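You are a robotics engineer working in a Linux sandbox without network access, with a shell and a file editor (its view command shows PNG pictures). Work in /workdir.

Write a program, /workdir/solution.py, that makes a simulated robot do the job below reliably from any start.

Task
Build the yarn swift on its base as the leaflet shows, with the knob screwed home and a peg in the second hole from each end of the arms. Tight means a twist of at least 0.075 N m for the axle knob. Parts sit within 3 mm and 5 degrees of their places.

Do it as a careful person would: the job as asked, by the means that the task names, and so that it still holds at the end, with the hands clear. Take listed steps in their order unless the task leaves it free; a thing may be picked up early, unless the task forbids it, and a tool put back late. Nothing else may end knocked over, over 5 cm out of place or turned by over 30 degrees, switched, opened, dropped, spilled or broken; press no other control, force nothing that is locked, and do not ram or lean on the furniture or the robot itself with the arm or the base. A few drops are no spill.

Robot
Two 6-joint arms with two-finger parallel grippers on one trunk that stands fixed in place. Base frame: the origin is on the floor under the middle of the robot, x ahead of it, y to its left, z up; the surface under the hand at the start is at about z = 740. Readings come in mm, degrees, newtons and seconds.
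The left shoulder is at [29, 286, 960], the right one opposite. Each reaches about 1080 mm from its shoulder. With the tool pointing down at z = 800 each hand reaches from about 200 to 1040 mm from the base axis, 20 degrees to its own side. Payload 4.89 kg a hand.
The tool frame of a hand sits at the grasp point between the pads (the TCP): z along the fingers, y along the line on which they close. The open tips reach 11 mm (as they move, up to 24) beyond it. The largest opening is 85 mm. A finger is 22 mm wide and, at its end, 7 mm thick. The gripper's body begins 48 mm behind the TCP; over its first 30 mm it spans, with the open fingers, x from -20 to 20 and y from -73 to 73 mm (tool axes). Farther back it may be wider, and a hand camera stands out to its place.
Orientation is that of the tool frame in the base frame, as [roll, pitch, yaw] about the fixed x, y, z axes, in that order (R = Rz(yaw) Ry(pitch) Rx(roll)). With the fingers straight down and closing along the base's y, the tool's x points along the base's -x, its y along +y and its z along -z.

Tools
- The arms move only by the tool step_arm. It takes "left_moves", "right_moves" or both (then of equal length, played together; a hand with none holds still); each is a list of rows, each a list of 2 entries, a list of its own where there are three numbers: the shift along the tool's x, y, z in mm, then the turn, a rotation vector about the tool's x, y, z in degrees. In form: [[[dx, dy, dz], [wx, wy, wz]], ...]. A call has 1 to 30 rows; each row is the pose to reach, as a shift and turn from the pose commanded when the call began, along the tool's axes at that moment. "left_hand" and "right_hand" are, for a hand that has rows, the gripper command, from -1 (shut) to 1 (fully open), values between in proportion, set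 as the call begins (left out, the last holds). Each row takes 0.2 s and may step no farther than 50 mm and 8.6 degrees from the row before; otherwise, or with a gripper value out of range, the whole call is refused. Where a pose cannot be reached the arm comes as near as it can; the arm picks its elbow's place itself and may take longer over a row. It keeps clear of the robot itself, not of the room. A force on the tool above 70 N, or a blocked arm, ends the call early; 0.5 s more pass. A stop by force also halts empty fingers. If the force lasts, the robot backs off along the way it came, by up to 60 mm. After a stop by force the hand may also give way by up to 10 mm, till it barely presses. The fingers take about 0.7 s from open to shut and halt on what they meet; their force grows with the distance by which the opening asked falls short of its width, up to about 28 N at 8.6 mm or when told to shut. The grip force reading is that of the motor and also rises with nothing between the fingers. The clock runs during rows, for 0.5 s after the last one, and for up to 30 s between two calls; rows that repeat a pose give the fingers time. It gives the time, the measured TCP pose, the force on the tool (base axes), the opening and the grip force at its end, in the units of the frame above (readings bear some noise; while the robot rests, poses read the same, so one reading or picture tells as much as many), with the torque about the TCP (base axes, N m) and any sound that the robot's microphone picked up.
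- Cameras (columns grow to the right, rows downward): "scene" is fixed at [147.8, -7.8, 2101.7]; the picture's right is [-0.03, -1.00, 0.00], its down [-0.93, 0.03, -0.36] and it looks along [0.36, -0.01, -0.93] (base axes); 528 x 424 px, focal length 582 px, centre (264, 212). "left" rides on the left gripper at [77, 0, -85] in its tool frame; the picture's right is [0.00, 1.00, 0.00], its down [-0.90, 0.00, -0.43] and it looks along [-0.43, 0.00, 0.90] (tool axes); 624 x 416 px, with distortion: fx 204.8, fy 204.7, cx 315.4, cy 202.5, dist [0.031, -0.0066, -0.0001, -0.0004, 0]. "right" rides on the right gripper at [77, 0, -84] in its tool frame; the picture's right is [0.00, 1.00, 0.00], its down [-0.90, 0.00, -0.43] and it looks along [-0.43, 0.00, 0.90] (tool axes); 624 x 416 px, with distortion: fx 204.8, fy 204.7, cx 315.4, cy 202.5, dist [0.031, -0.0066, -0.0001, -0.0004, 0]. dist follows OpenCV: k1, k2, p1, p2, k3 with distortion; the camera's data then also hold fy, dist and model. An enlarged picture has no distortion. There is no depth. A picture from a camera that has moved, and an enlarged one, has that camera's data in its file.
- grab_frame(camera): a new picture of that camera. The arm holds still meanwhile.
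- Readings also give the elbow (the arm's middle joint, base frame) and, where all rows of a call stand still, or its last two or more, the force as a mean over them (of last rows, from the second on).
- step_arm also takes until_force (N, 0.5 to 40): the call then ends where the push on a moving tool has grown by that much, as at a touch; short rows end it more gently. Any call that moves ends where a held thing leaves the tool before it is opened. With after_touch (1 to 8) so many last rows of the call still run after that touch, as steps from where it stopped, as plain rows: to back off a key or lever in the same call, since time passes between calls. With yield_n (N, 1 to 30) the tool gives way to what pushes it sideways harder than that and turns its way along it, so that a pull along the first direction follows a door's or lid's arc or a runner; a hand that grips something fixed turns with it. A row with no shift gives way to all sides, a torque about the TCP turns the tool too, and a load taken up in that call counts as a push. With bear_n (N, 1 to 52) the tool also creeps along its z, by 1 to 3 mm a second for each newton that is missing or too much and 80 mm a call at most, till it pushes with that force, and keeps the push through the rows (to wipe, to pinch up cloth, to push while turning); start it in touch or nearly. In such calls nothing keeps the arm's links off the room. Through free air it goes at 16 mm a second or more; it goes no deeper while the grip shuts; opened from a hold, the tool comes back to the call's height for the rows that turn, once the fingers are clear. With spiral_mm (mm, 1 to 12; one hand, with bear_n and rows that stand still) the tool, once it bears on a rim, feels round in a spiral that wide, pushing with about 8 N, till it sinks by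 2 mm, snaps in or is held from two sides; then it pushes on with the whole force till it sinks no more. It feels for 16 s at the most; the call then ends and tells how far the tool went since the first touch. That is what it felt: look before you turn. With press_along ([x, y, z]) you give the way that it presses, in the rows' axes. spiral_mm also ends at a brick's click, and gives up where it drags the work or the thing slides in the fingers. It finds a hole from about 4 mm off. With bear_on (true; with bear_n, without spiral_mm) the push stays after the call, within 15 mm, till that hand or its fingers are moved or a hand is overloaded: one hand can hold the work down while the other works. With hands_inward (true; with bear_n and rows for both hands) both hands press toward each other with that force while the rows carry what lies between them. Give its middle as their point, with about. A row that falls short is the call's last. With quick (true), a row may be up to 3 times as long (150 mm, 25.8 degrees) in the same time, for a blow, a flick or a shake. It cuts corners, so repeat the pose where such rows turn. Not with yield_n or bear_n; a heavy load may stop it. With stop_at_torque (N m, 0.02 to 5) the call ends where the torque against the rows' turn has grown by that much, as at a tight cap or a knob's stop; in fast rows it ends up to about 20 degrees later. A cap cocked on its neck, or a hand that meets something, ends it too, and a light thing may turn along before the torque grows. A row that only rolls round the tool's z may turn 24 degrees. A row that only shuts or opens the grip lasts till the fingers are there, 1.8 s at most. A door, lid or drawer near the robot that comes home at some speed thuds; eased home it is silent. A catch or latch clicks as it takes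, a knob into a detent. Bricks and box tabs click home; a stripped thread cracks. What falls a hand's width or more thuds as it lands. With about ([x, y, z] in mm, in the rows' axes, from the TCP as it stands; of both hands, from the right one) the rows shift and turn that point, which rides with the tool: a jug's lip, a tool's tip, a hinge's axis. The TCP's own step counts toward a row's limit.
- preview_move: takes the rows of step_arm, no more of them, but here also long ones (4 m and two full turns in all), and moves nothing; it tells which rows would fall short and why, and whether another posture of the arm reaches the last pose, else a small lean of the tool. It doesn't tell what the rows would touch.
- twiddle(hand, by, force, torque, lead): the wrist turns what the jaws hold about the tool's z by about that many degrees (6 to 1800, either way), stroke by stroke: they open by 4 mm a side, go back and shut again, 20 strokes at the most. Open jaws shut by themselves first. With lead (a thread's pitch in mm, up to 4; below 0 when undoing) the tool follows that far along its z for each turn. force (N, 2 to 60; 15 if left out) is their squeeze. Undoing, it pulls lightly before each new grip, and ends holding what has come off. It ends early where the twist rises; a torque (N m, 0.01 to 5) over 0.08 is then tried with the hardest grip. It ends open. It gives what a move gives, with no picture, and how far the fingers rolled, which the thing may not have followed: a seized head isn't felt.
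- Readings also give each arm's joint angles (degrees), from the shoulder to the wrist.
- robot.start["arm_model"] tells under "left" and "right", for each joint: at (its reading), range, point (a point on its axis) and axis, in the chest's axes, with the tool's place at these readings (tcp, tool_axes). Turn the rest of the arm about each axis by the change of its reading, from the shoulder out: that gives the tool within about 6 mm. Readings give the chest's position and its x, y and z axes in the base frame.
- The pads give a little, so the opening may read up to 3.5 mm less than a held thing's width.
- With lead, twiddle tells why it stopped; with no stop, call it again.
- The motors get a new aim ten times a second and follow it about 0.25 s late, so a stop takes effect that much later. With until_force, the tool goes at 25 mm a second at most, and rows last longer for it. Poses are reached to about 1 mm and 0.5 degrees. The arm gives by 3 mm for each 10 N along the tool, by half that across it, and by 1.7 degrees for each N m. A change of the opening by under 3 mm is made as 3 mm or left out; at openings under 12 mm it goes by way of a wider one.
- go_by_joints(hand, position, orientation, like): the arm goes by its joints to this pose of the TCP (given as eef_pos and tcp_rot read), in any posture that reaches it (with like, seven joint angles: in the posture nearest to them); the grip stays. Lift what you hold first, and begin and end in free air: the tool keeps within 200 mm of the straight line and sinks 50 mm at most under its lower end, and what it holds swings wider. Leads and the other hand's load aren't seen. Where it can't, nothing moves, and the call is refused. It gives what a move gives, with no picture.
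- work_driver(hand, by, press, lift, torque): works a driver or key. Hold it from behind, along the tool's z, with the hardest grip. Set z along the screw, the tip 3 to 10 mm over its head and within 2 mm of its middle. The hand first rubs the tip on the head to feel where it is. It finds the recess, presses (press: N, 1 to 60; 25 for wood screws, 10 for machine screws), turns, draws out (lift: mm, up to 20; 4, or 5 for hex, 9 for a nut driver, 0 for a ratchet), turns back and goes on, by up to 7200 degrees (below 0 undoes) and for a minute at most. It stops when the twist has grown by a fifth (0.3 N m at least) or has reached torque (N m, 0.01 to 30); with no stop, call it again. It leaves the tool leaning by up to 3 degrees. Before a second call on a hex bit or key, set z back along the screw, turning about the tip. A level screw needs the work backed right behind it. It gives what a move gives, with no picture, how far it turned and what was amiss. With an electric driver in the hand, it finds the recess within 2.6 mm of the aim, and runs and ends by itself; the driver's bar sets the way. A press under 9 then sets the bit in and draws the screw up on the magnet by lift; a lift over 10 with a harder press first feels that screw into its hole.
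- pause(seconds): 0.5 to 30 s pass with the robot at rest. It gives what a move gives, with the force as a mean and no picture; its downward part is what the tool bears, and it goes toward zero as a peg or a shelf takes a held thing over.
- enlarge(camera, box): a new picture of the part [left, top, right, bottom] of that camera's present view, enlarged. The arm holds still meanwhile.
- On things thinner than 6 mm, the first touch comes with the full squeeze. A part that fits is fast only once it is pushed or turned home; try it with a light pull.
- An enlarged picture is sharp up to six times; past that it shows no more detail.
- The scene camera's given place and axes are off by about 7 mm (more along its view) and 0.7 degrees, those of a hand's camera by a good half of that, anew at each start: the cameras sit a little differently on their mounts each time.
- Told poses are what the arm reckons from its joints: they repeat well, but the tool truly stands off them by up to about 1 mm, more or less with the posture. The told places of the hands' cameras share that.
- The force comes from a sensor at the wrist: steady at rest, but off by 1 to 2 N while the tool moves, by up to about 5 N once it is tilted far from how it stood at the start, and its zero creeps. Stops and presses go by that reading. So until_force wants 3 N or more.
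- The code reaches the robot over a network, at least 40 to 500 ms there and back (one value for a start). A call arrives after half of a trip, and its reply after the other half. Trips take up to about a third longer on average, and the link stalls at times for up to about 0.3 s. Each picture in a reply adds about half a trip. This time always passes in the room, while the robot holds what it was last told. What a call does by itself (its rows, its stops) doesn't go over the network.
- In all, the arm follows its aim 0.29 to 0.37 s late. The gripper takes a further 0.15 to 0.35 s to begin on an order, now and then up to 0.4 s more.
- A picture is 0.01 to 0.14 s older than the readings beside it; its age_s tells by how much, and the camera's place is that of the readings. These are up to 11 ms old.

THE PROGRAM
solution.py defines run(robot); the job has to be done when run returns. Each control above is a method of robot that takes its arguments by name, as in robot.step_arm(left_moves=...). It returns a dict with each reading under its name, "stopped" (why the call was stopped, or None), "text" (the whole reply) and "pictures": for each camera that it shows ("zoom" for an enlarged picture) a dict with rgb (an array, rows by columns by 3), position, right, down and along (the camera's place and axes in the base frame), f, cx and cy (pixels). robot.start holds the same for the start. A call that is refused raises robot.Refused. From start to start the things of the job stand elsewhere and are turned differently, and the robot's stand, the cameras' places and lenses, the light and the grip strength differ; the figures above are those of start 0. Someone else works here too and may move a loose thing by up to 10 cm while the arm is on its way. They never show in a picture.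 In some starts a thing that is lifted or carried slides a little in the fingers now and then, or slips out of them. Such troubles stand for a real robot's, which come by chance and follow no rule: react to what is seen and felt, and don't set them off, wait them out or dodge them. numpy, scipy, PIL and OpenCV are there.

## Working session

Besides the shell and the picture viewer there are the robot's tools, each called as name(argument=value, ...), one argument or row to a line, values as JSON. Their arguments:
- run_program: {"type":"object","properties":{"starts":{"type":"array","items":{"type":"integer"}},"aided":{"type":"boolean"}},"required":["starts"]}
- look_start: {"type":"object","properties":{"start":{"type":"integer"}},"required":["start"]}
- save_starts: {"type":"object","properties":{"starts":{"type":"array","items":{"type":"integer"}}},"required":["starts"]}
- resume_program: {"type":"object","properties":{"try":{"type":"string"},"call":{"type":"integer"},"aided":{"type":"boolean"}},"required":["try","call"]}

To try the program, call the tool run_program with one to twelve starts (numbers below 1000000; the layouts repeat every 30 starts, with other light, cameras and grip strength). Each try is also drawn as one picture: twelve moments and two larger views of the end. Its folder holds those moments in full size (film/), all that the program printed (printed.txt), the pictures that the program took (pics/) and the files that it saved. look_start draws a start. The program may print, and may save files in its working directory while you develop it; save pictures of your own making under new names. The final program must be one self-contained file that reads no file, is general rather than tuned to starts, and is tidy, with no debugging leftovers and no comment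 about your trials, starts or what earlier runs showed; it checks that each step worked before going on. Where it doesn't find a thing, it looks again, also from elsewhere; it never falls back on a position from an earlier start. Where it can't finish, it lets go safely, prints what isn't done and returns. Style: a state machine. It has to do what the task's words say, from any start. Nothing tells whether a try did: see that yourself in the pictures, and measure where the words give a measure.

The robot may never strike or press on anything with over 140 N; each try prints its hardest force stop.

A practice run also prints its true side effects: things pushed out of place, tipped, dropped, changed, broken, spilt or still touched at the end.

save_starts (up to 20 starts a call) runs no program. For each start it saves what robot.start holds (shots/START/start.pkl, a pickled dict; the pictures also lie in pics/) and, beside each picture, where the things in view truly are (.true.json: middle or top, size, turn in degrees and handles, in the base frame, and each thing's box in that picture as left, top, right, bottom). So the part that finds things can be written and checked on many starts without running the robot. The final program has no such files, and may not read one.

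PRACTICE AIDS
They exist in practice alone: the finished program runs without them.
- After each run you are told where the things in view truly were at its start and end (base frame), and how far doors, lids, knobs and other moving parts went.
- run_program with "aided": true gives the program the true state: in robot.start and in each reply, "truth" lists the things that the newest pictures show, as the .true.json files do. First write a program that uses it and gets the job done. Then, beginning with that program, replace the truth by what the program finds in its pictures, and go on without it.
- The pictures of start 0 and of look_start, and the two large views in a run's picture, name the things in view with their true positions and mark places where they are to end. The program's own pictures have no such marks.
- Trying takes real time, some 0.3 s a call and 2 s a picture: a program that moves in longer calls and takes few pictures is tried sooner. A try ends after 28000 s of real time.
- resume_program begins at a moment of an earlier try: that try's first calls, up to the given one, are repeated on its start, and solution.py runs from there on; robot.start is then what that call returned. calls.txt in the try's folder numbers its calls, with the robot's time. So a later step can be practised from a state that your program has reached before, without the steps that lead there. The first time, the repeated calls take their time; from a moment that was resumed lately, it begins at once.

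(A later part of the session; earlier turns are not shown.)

View /tmp/a.png

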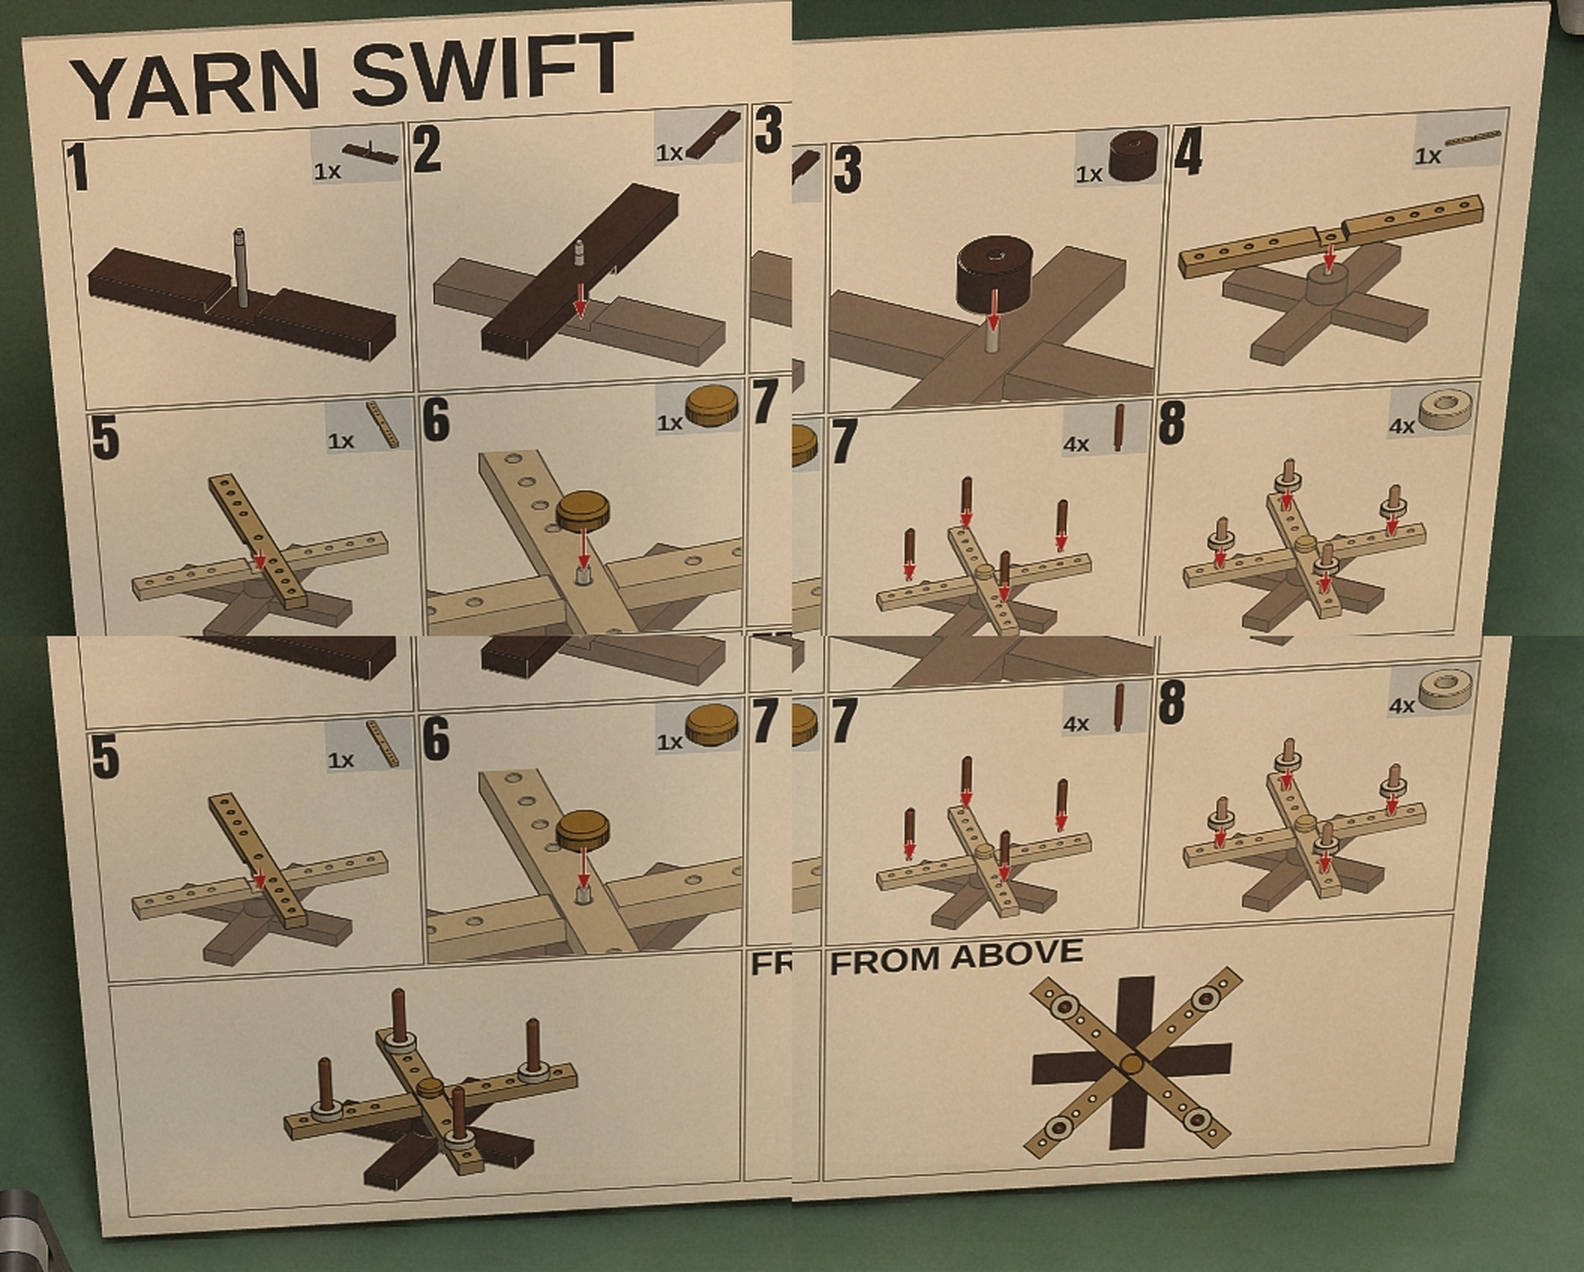

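View /tmp/b.png

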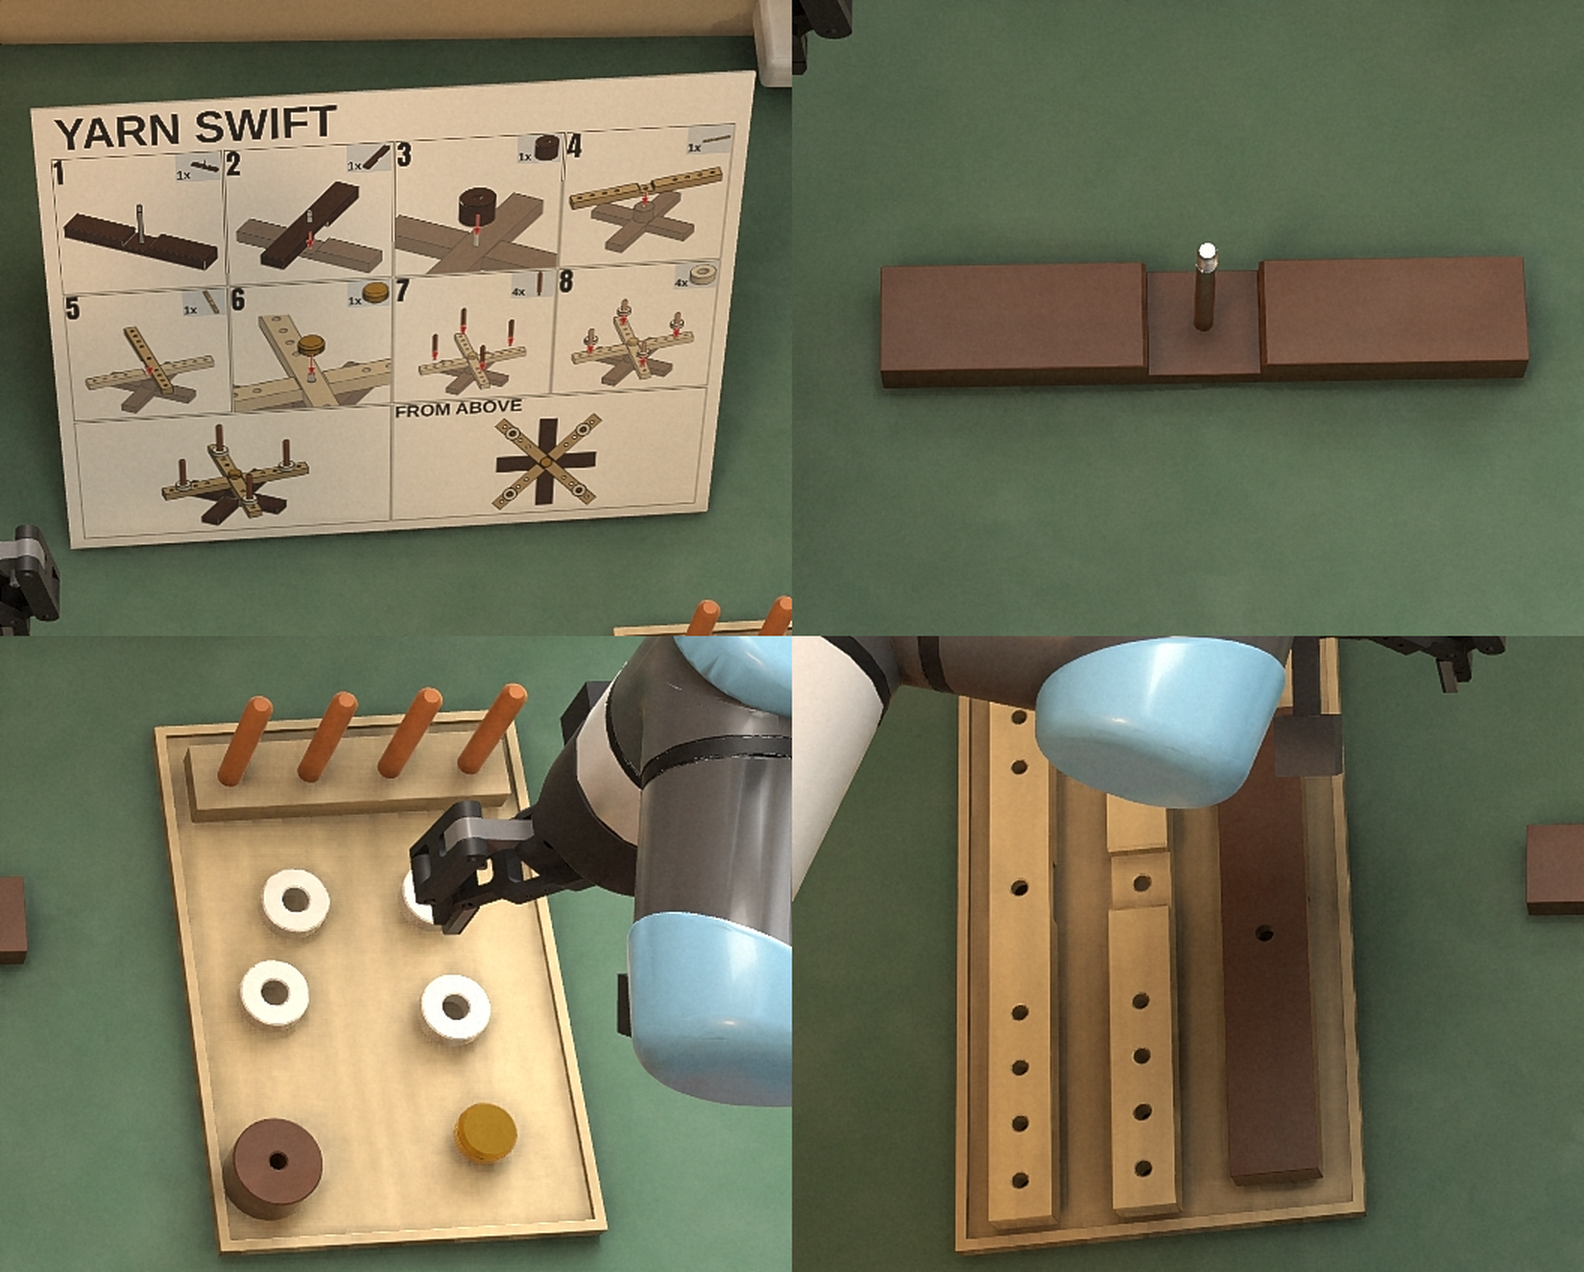

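View /workdir/runs/002_start0/film.png

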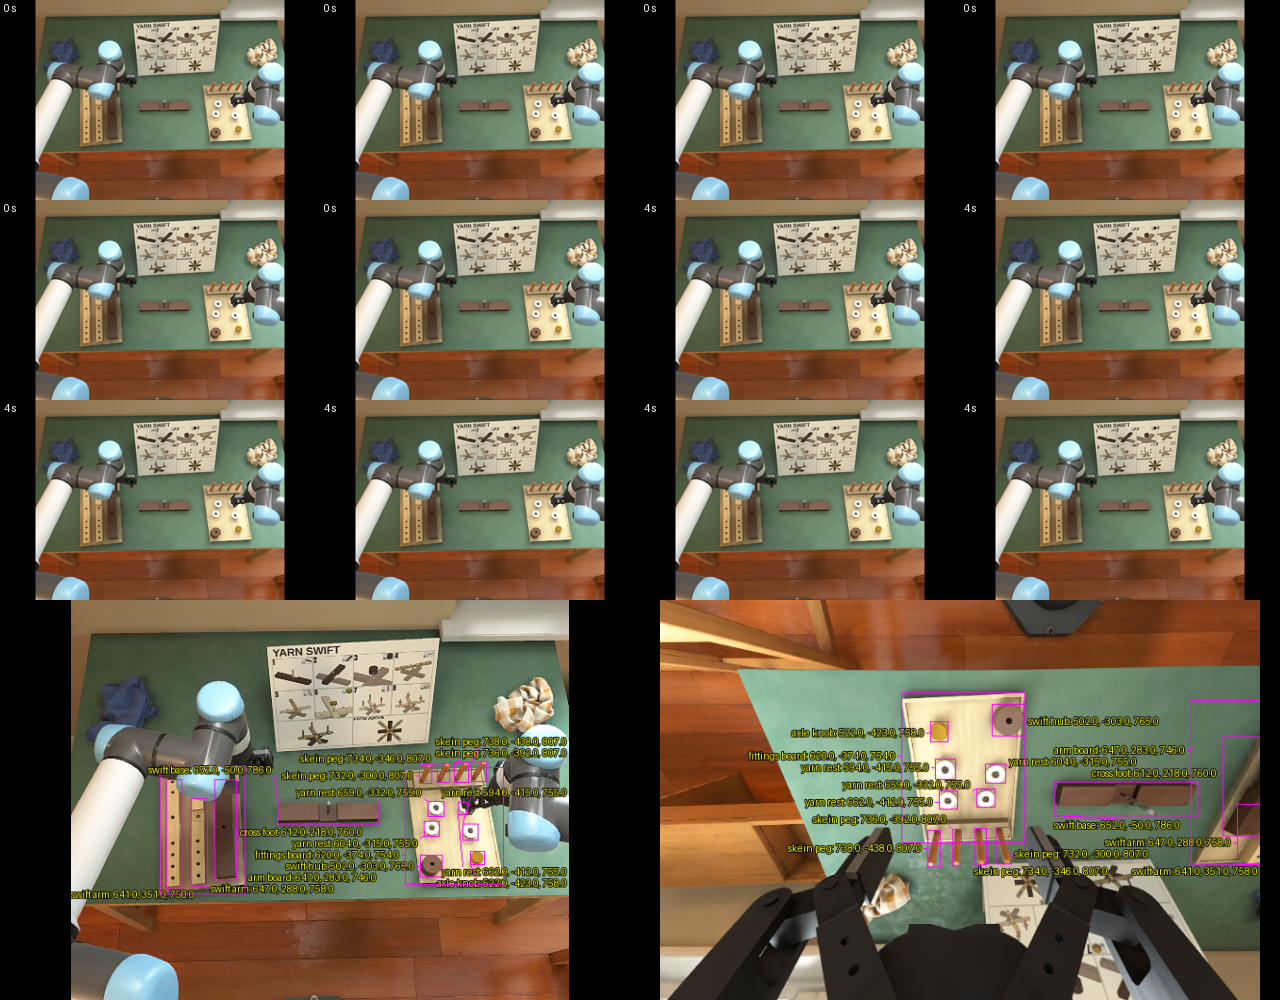

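```bash
cd /workdir; python3 -c "
import pickle,json,numpy as np
from PIL import Image
for s in range(20):
    st=pickle.load(open(f'shots/{s}/start.pkl','rb'))
    T={}
    for c in ('scene','left','right'):
        for t in json.load(open(f'shots/{s}/pics/000_{c}.true.json'))['things']:
            T[(t['name'],tuple(t['centre']))]=t
    print('==',s,st['left_eef_pos'],st['right_eef_pos'],st['chest position'],np.round(st['pictures']['scene']['position']),st['pictures']['scene']['f'],st['pictures']['left']['f'])
    print('  '+'; '.join('%s %s %d%s'%(t['name'].split()[-1] if 'board' not in t['name'] else t['name'][:3]+'B',','.join('%d'%v for v in t['centre']),t['yaw'],' T%d'%t['tilt'] if t['tilt'] else '') for k,t in sorted(T.items())))
    if s==0: sizes={}
    for t in T.values(): sizes.setdefault(t['name'],set()).add(tuple(t['size']))
print(sizes)
im=Image.new('RGB',(528*4,424*3))
for s in range(12): im.paste(Image.fromarray(pickle.load(open(f'shots/{s}/start.pkl','rb'))['pictures']['scene']['rgb']),((s%4)*528,(s//4)*424))
im.save('/tmp/a.png')
im=Image.new('RGB',(528*4,424*2))
for s in range(8): im.paste(Image.fromarray(pickle.load(open(f'shots/{s+12}/start.pkl','rb'))['pictures']['scene']['rgb']),((s%4)*528,(s//4)*424))
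im.save('/tmp/b.png')
"
```

```text
== 0 [652.7, 144.8, 1019.2] [550.1, -381.5, 1038.7] [-0.0, 0.0, 959.9] [ 148.   -8. 2102.] 582.5 204.8
  armB 647,283,746 -85; knob 522,-423,758 -88; foot 612,218,760 5; fitB 620,-374,754 -88; peg 732,-300,807 -88; peg 734,-346,807 -88; peg 736,-392,807 -88; peg 738,-438,807 -88; arm 641,351,758 5 T180; arm 647,288,758 5; base 652,-50,786 -90; hub 502,-303,765 -44; rest 594,-415,755 -88; rest 604,-315,755 96; rest 659,-332,755 -88; rest 662,-412,755 -88
== 1 [548.9, 114.1, 1054.9] [590.8, -421.3, 1021.4] [0.1, 0.1, 960.2] [ 462.  -62. 1812.] 478.6 204.8
  armB 652,220,746 -85; knob 546,-440,758 -75; foot 676,167,760 -171; fitB 631,-370,754 -75; peg 723,-273,807 -75; peg 735,-317,807 -75; peg 748,-362,807 -75; peg 760,-406,807 -75; arm 646,288,758 5 T180; arm 652,225,758 5; base 652,-50,786 -90; hub 535,-372,765 -154; rest 593,-339,755 -75; rest 606,-445,755 -89; rest 641,-303,755 -153; rest 684,-378,755 21
== 2 [596.8, 80.7, 1040.3] [622.3, -479.2, 1052.3] [0.1, 0.2, 960.1] [ 492.  -37. 1828.] 475.7 204.8
  armB 768,251,746 -95; knob 654,-511,758 102; foot 714,171,761 177 T6; fitB 733,-435,754 -82; peg 837,-350,807 -82; peg 844,-396,807 -82; peg 850,-441,807 -82; peg 857,-487,807 -82; arm 768,256,758 -5; arm 773,319,758 -5 T180; base 752,-100,786 -90; hub 627,-399,765 -82; rest 700,-399,755 -82; rest 708,-510,755 -99; rest 767,-389,755 -82; rest 778,-469,755 -82
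== 3 [550.7, 104.1, 1042.1] [664.3, -404.8, 1004.0] [0.1, -0.1, 959.8] [ 238.  -58. 2154.] 582.5 204.8
  armB 659,314,746 -89; knob 475,-465,752 -19 T19; foot 643,202,761 -18 T10; fitB 604,-355,754 -93; peg 715,-430,807 -93; peg 718,-385,807 -93; peg 720,-339,807 -93; peg 723,-293,807 -93; arm 658,382,758 1 T180; arm 659,319,758 1; base 652,-50,786 -90; hub 481,-328,765 -83; rest 567,-340,755 -108; rest 576,-417,755 85; rest 645,-358,755 -99; rest 659,-278,755 132
== 4 [588.9, 265.6, 1045.0] [542.7, -139.5, 1063.7] [0.1, 0.0, 959.9] [ 355.  283. 1774.] 499.9 204.8
  armB 716,438,746 -89; knob 576,-271,758 -64; foot 677,375,760 1; fitB 692,-191,754 -94; peg 802,-268,807 -94; peg 805,-222,807 -94; peg 809,-177,807 -94; peg 812,-131,807 -94; arm 715,506,758 1 T180; arm 716,443,758 1; base 702,100,786 -90; hub 596,-133,765 -94; rest 649,-210,755 10; rest 669,-121,755 84; rest 728,-273,755 -153; rest 735,-154,755 -94
== 5 [647.6, 208.3, 1083.4] [639.9, -297.6, 1090.0] [0.0, 0.1, 959.9] [ 389.  -20. 1832.] 426.7 204.8
  armB 705,367,746 -94; knob 579,-384,758 -81; foot 661,308,760 -4; fitB 671,-324,754 -81; peg 773,-237,807 -81; peg 781,-283,807 -81; peg 788,-328,807 -81; peg 795,-373,807 -81; arm 705,372,758 -4; arm 710,435,758 -4 T180; base 702,0,786 -90; hub 556,-326,765 -15; rest 637,-289,755 -81; rest 661,-403,755 160; rest 704,-278,755 -81; rest 733,-373,755 -131
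== 6 [556.9, 59.1, 1022.6] [621.8, -493.9, 1017.6] [-0.1, -0.1, 959.8] [ 334.  -46. 1827.] 509.5 204.8
  armB 654,255,746 -98; knob 623,-527,752 -64 T19; foot 607,198,760 -8; fitB 616,-411,754 -85; peg 724,-331,807 -85; peg 729,-377,807 -85; peg 733,-423,807 -85; peg 737,-469,807 -85; arm 655,259,758 -8; arm 663,322,758 -8 T180; base 652,-100,786 -90; hub 497,-372,765 -108; rest 502,-453,755 24; rest 574,-400,755 14; rest 652,-367,755 -85; rest 660,-447,755 -85
== 7 [531.7, 178.1, 1081.1] [669.1, -390.2, 1007.3] [-0.2, -0.1, 960.2] [ 297. -154. 1780.] 470.6 204.8
  armB 655,290,746 -90; knob 484,-440,758 34; foot 590,182,762 168 T14; fitB 611,-367,754 -85; peg 720,-289,807 -85; peg 724,-335,807 -85; peg 727,-381,807 -85; peg 731,-427,807 -85; arm 654,358,758 0 T180; arm 655,295,758 0; base 652,-50,786 -90; hub 506,-360,765 97; rest 580,-329,755 -85; rest 586,-409,755 -85; rest 648,-324,755 -85; rest 654,-404,755 -85
== 8 [534.4, 268.6, 1048.0] [642.2, -225.6, 1025.6] [-0.1, -0.3, 960.0] [ 441.  100. 1824.] 505.3 204.8
  armB 646,343,746 -84; knob 564,-360,758 -103; foot 613,277,760 6; fitB 632,-270,754 -90; peg 747,-339,807 -90; peg 747,-293,807 -90; peg 747,-247,807 -90; peg 747,-201,807 -90; arm 639,410,758 6 T180; arm 645,348,758 6; base 652,50,786 -90; hub 532,-220,765 -90; rest 526,-297,755 9; rest 587,-306,755 -90; rest 604,-230,755 -90; rest 672,-230,755 -90
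== 9 [569.2, 297.6, 1024.8] [529.7, -183.9, 1066.5] [0.0, 0.0, 959.9] [ 442.  338. 1824.] 493.5 204.8
  armB 666,396,746 -88; knob 486,-333,758 132; foot 628,333,760 2; fitB 608,-276,754 -88; peg 720,-202,807 -88; peg 722,-248,807 -88; peg 724,-294,807 -88; peg 726,-340,807 -88; arm 664,464,758 2 T180; arm 666,401,758 2; base 652,50,786 -90; hub 508,-262,765 76; rest 562,-347,755 -96; rest 578,-237,755 -88; rest 642,-337,755 31; rest 648,-210,755 -8
== 10 [603.7, 242.4, 1022.2] [625.0, -257.8, 1065.9] [0.0, -0.0, 960.0] [ 663. -771. 1383.] 447.7 204.8
  armB 785,273,746 -91; knob 677,-382,758 -82; foot 743,212,760 -1; fitB 768,-309,754 -94; peg 879,-385,807 -94; peg 882,-339,807 -94; peg 885,-293,807 -94; peg 887,-247,807 -94; arm 785,278,758 -1; arm 786,341,758 -1 T180; base 802,0,786 -90; hub 672,-253,765 -94; rest 738,-347,755 -94; rest 743,-267,755 -94; rest 797,-370,755 -80; rest 824,-250,755 -171
== 11 [594.4, 369.4, 1045.8] [623.7, -220.6, 1011.2] [0.0, 0.2, 959.9] [ -33.  946. 2167.] 582.5 204.8
  armB 756,435,746 -85; knob 607,-297,758 -86; foot 698,323,762 -155 T10; fitB 732,-220,754 -90; peg 847,-289,807 -90; peg 847,-243,807 -90; peg 847,-197,807 -90; peg 847,-151,807 -90; arm 751,502,758 5 T180; arm 756,440,758 5; base 752,100,786 -90; hub 632,-170,765 -90; rest 704,-260,755 -90; rest 704,-180,755 -90; rest 772,-260,755 -90; rest 772,-180,755 -90
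== 12 [588.2, 85.1, 1010.3] [602.5, -420.8, 1008.4] [0.0, 0.2, 960.1] [ 103. -740. 1182.] 477.0 204.8
  armB 729,252,746 -85; knob 570,-466,758 48; foot 695,187,760 5; fitB 658,-400,754 -94; peg 768,-478,807 -94; peg 771,-432,807 -94; peg 775,-386,807 -94; peg 778,-340,807 -94; arm 723,320,758 5 T180; arm 729,257,758 5; base 702,-100,786 -90; hub 563,-343,765 -94; rest 578,-409,755 -9; rest 643,-377,755 -80; rest 698,-476,755 170; rest 711,-369,755 -161
== 13 [648.2, 305.3, 1026.3] [394.9, -598.2, 1000.1] [-0.1, -0.1, 960.1] [ 433.  115. 2011.] 582.5 204.8
  armB 805,433,746 -85; knob 658,-309,758 -176; foot 780,333,762 -6 T4; peg 878,-144,807 -86; peg 881,-190,807 -86; peg 884,-236,807 -86; peg 887,-282,807 -86; arm 799,500,758 5 T180; arm 805,438,758 5; base 802,100,786 -90; hub 664,-234,765 79; rest 707,-160,755 -172; rest 742,-262,755 -86; rest 805,-178,755 -86; rest 807,-246,755 85
== 14 [538.1, 156.4, 1068.2] [524.6, -353.0, 1028.3] [-0.1, -0.0, 960.1] [ 578.  245. 1768.] 345.6 204.8
  armB 794,263,746 -89; knob 684,-455,758 13; foot 798,173,762 168 T3; fitB 785,-413,754 -83; peg 891,-331,807 -83; peg 897,-377,807 -83; peg 902,-423,807 -83; peg 907,-468,807 -83; arm 793,331,758 1 T180; arm 794,268,758 1; hub 676,-389,765 -39; rest 753,-376,755 -83; rest 762,-456,755 -83; rest 827,-328,755 99; rest 829,-448,755 -83
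== 15 [664.8, 392.5, 1019.7] [653.4, -257.1, 1094.8] [0.2, -0.1, 960.0] [ 450.   40. 1788.] 459.9 204.8
  armB 799,419,746 -97; knob 702,-303,758 18; foot 751,362,760 -7; fitB 782,-220,754 -90; peg 897,-289,807 -90; peg 897,-243,807 -90; peg 897,-197,807 -90; peg 897,-151,807 -90; arm 799,423,758 -7; arm 807,486,758 -7 T180; base 802,100,786 -90; hub 665,-195,765 -105; rest 754,-260,755 -90; rest 754,-180,755 -90; rest 822,-260,755 -90; rest 822,-180,755 -90
== 16 [675.8, 291.5, 985.7] [547.0, -244.6, 1081.5] [-0.0, -0.0, 959.9] [ 366.    6. 1763.] 477.5 204.8
  armB 748,316,746 -87; knob 621,-359,758 -90; foot 772,226,762 -161 T3; fitB 721,-315,754 -90; peg 835,-385,807 -90; peg 836,-339,807 -90; peg 836,-293,807 -90; peg 836,-247,807 -90; arm 744,384,758 3 T180; arm 747,321,758 3; base 752,0,786 -90; hub 621,-264,765 -90; rest 688,-254,755 88; rest 693,-355,755 -90; rest 759,-247,755 10; rest 764,-377,755 -15
== 17 [594.6, 151.1, 1005.2] [582.9, -442.7, 1085.1] [-0.1, -0.2, 960.0] [ 419.  -22. 1770.] 497.2 204.8
  armB 760,198,746 -88; knob 638,-463,758 -87; foot 722,135,760 2; fitB 735,-412,754 -87; peg 846,-337,807 -87; peg 849,-383,807 -87; peg 851,-429,807 -87; peg 854,-475,807 -87; arm 758,266,758 2 T180; arm 760,203,758 2; base 752,-100,786 -90; hub 616,-370,765 -104; rest 683,-342,755 -9; rest 692,-493,755 75; rest 692,-427,755 86; rest 774,-347,755 -70
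== 18 [709.4, 224.8, 985.5] [647.6, -283.6, 1085.1] [-0.0, -0.1, 960.2] [ 447.   -2. 1844.] 464.2 204.8
  armB 694,351,746 -92; knob 591,-434,752 37 T18; foot 652,290,760 -2; fitB 683,-317,754 -90; peg 798,-385,807 -90; peg 798,-339,807 -90; peg 798,-293,807 -90; peg 798,-247,807 -90; arm 694,356,758 -2; arm 696,419,758 -2 T180; base 702,0,786 -90; hub 582,-338,765 -90; rest 604,-279,755 89; rest 655,-357,755 -90; rest 723,-356,755 -90; rest 723,-276,755 -90
== 19 [542.7, 139.0, 1034.4] [572.9, -393.9, 1023.1] [-0.1, 0.1, 960.0] [ 310. -118. 1836.] 446.4 204.8
  armB 593,290,746 -85; knob 470,-484,758 149; foot 559,224,760 5; fitB 578,-388,754 -80; peg 680,-300,807 -80; peg 687,-346,807 -80; peg 695,-391,807 -80; peg 703,-436,807 -80; arm 587,357,758 5 T180; arm 592,295,758 5; base 602,-50,786 -90; hub 471,-356,765 -80; rest 544,-354,755 -80; rest 557,-432,755 -80; rest 611,-342,755 -80; rest 624,-421,755 -80
{'cross foot': {(260.0, 45.0, 24.0)}, 'swift hub': {(48.0, 48.0, 35.0)}, 'swift arm': {(360.0, 32.0, 20.0)}, 'skein peg': {(14.0, 14.0, 112.0)}, 'yarn rest': {(38.0, 38.0, 14.0)}, 'axle knob': {(32.0, 32.0, 20.0)}, 'fittings board': {(210.0, 310.0, 28.0)}, 'arm board': {(210.0, 380.0, 12.0)}, 'swift base': {(260.0, 45.0, 92.0)}}
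```

View /tmp/a.png

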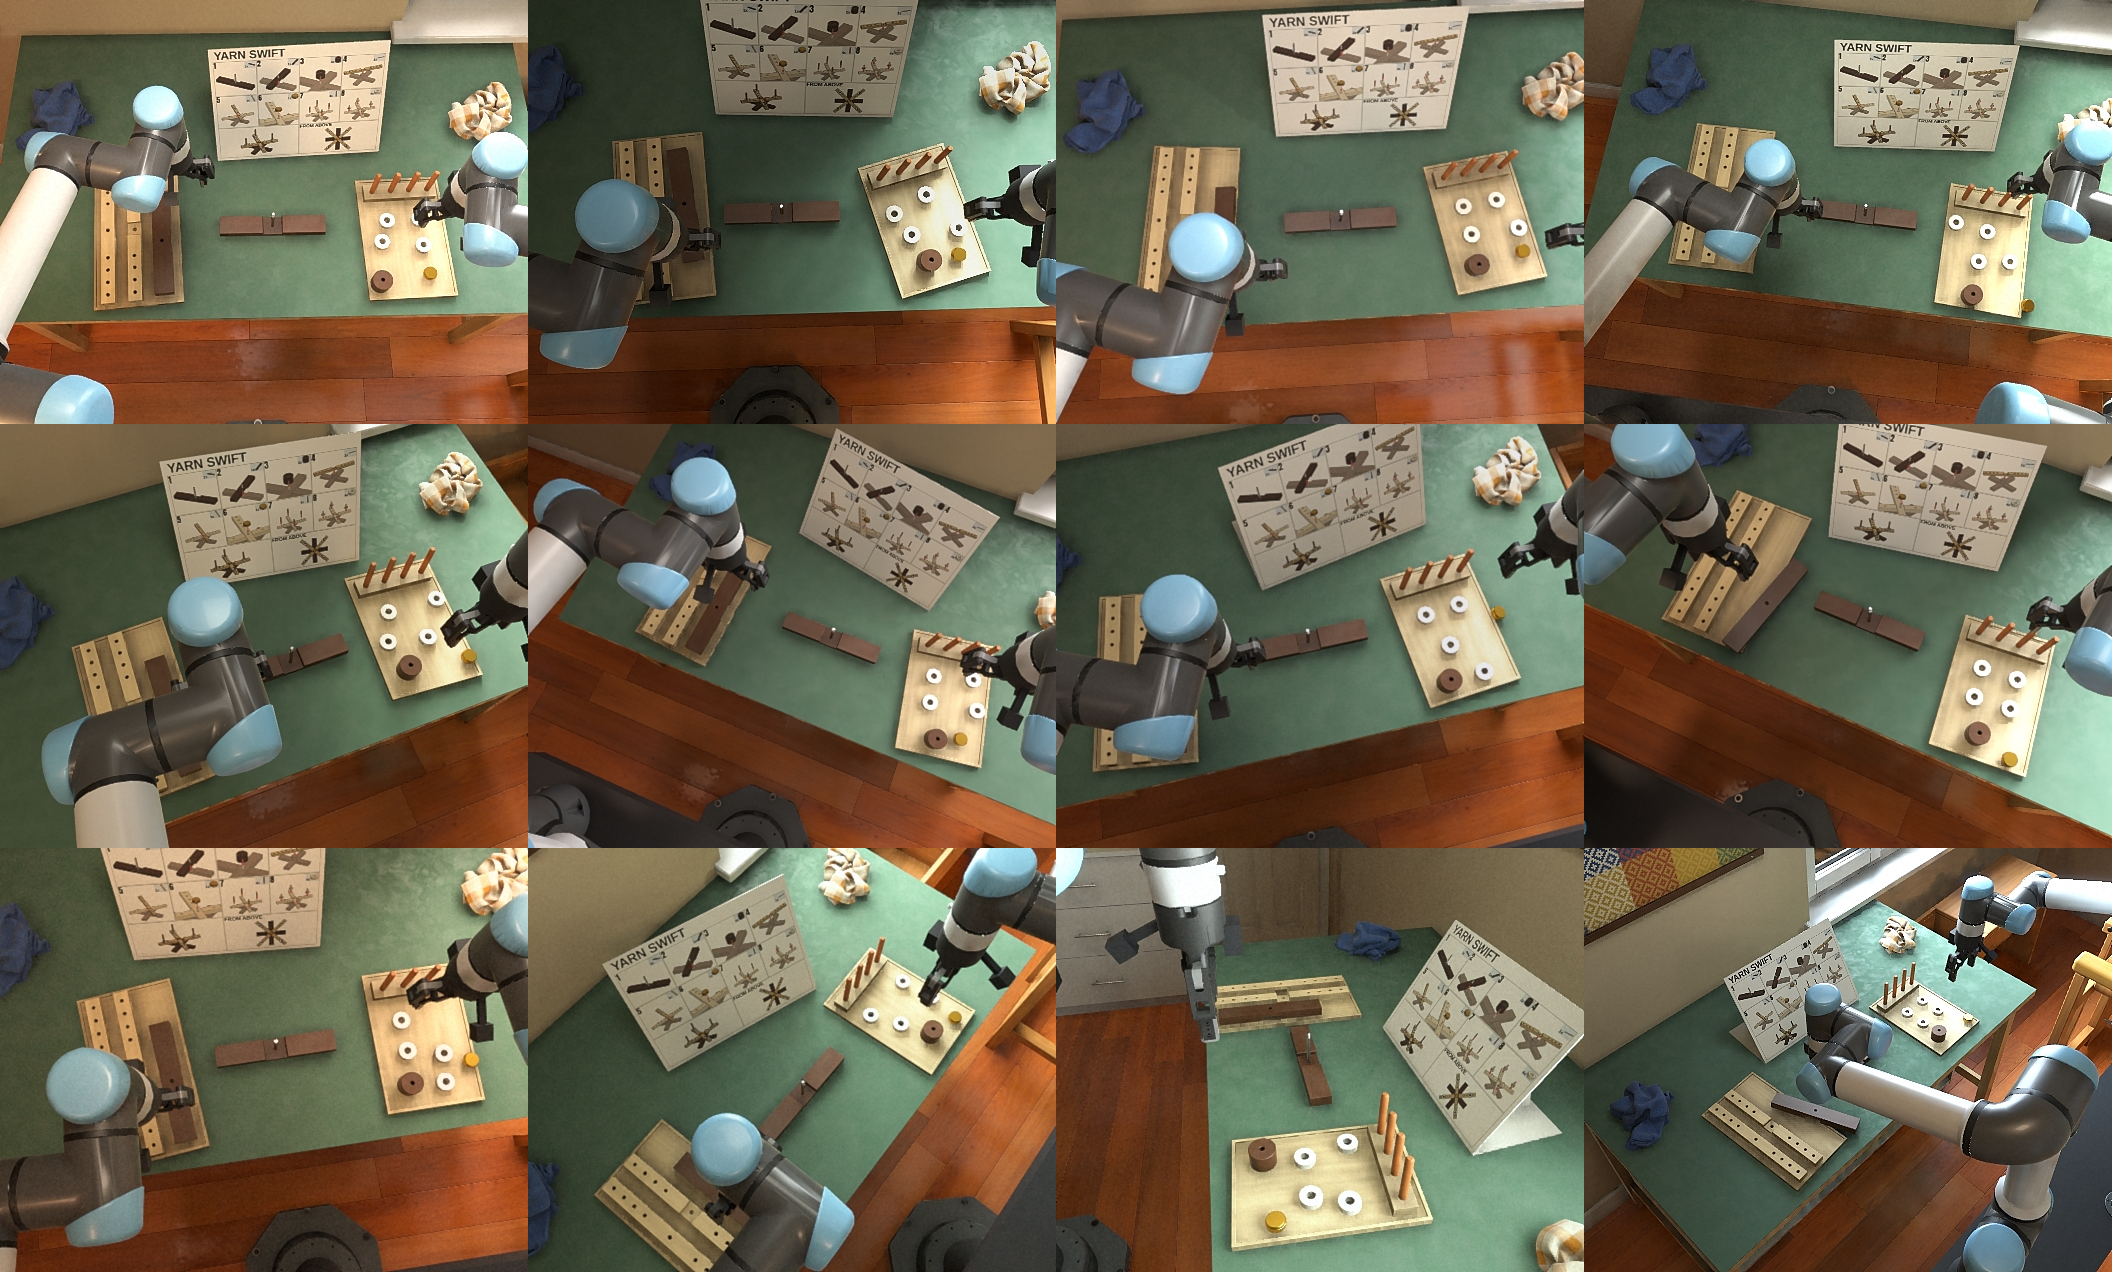

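View /tmp/b.png

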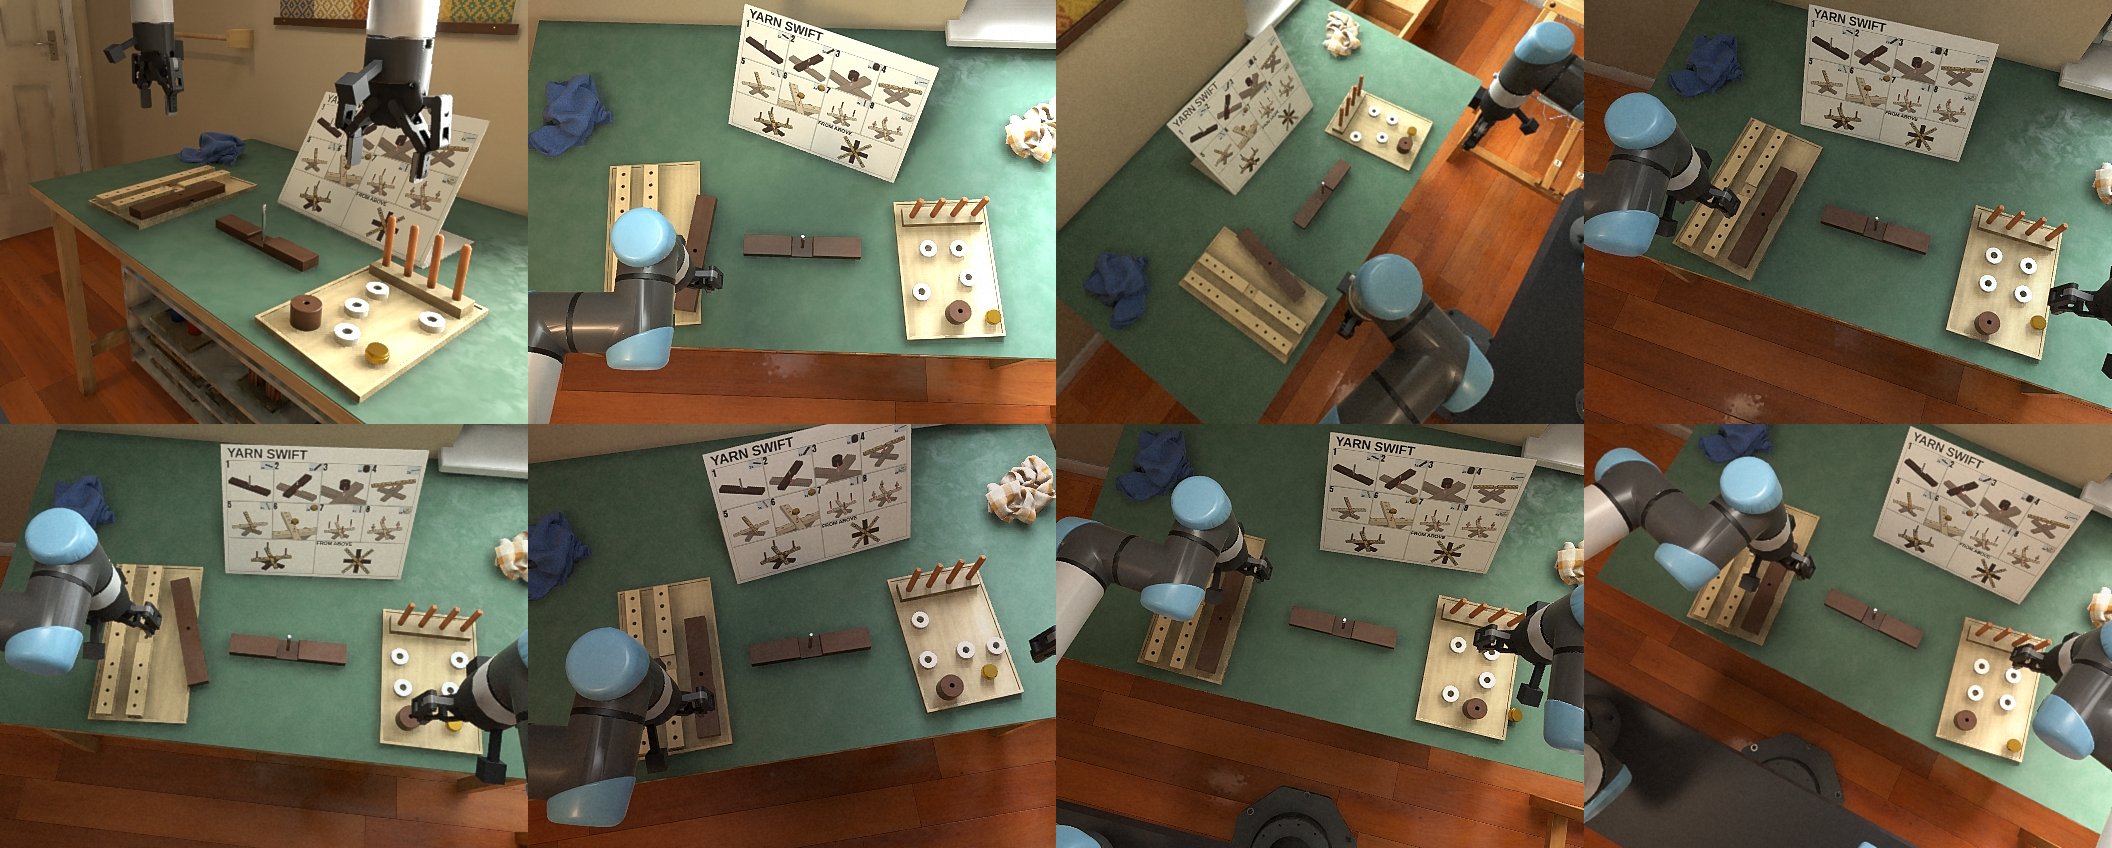

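```bash
cd /workdir; python3 -c "
import pickle,json,numpy as np
from PIL import Image
im=Image.new('RGB',(624*3,416*4))
for i,s in enumerate([3,7,11,14,6,12]):
  st=pickle.load(open(f'shots/{s}/start.pkl','rb'))
  im.paste(Image.fromarray(st['pictures']['left']['rgb']),((i%3)*624,(i//3)*416))
  im.paste(Image.fromarray(st['pictures']['right']['rgb']),((i%3)*624,(i//3+2)*416))
  print({k:v for k,v in st['pictures']['left'].items() if k!='rgb'})
im.save('/tmp/a.png')
"; cat runs/002_start0/calls.txt
```

```text
{'position': array([ 474.1,  103.3, 1126.2]), 'right': array([-2.e-04,  1.e+00, -5.e-04]), 'down': array([9.020e-01, 4.000e-04, 4.317e-01]), 'along': array([ 4.317e-01, -4.000e-04, -9.020e-01]), 'f': 204.8, 'cx': 315.4, 'cy': 202.5, 'fy': 204.7, 'dist': array([ 0.031 , -0.0066, -0.0001, -0.0004,  0.    ]), 'model': 'radial', 'age_s': 0.099}
{'position': array([ 455.5,  176.8, 1165.2]), 'right': array([-2.e-04,  1.e+00, -7.e-04]), 'down': array([9.032e-01, 5.000e-04, 4.294e-01]), 'along': array([ 4.294e-01, -5.000e-04, -9.032e-01]), 'f': 204.8, 'cx': 315.4, 'cy': 202.5, 'fy': 204.7, 'dist': array([ 0.031 , -0.0066, -0.0001, -0.0004,  0.    ]), 'model': 'radial', 'age_s': 0.097}
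{'position': array([ 517.5,  371. , 1130.2]), 'right': array([ 1.4e-03,  1.0e+00, -1.0e-04]), 'down': array([ 0.9034, -0.0013,  0.4287]), 'along': array([ 4.287e-01, -7.000e-04, -9.034e-01]), 'f': 204.8, 'cx': 315.4, 'cy': 202.5, 'fy': 204.7, 'dist': array([ 0.031 , -0.0066, -0.0001, -0.0004,  0.    ]), 'model': 'radial', 'age_s': 0.1}
{'position': array([ 460.9,  157.1, 1152.6]), 'right': array([-2.7e-03,  1.0e+00,  2.0e-04]), 'down': array([0.9023, 0.0023, 0.431 ]), 'along': array([ 0.431 ,  0.0014, -0.9023]), 'f': 204.8, 'cx': 315.4, 'cy': 202.5, 'fy': 204.7, 'dist': array([ 0.031 , -0.0066, -0.0001, -0.0004,  0.    ]), 'model': 'radial', 'age_s': 0.033}
{'position': array([ 478.7,   59.3, 1106.8]), 'right': array([1.3e-03, 1.0e+00, 7.0e-04]), 'down': array([ 0.903 , -0.0015,  0.4297]), 'along': array([ 4.297e-01,  1.000e-04, -9.030e-01]), 'f': 204.8, 'cx': 315.4, 'cy': 202.5, 'fy': 204.7, 'dist': array([ 0.031 , -0.0066, -0.0001, -0.0004,  0.    ]), 'model': 'radial', 'age_s': 0.029}
{'position': array([ 512.7,   84.2, 1094.7]), 'right': array([1.3e-03, 1.0e+00, 4.0e-04]), 'down': array([ 0.9027, -0.0014,  0.4302]), 'along': array([ 4.302e-01, -2.000e-04, -9.027e-01]), 'f': 204.8, 'cx': 315.4, 'cy': 202.5, 'fy': 204.7, 'dist': array([ 0.031 , -0.0066, -0.0001, -0.0004,  0.    ]), 'model': 'radial', 'age_s': 0.018}
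1 0.2 s enlarge
2 0.8 s enlarge
3 1.3 s enlarge
4 1.8 s enlarge
5 2.3 s enlarge
6 2.8 s enlarge
7 3.3 s enlarge
8 3.8 s enlarge
```

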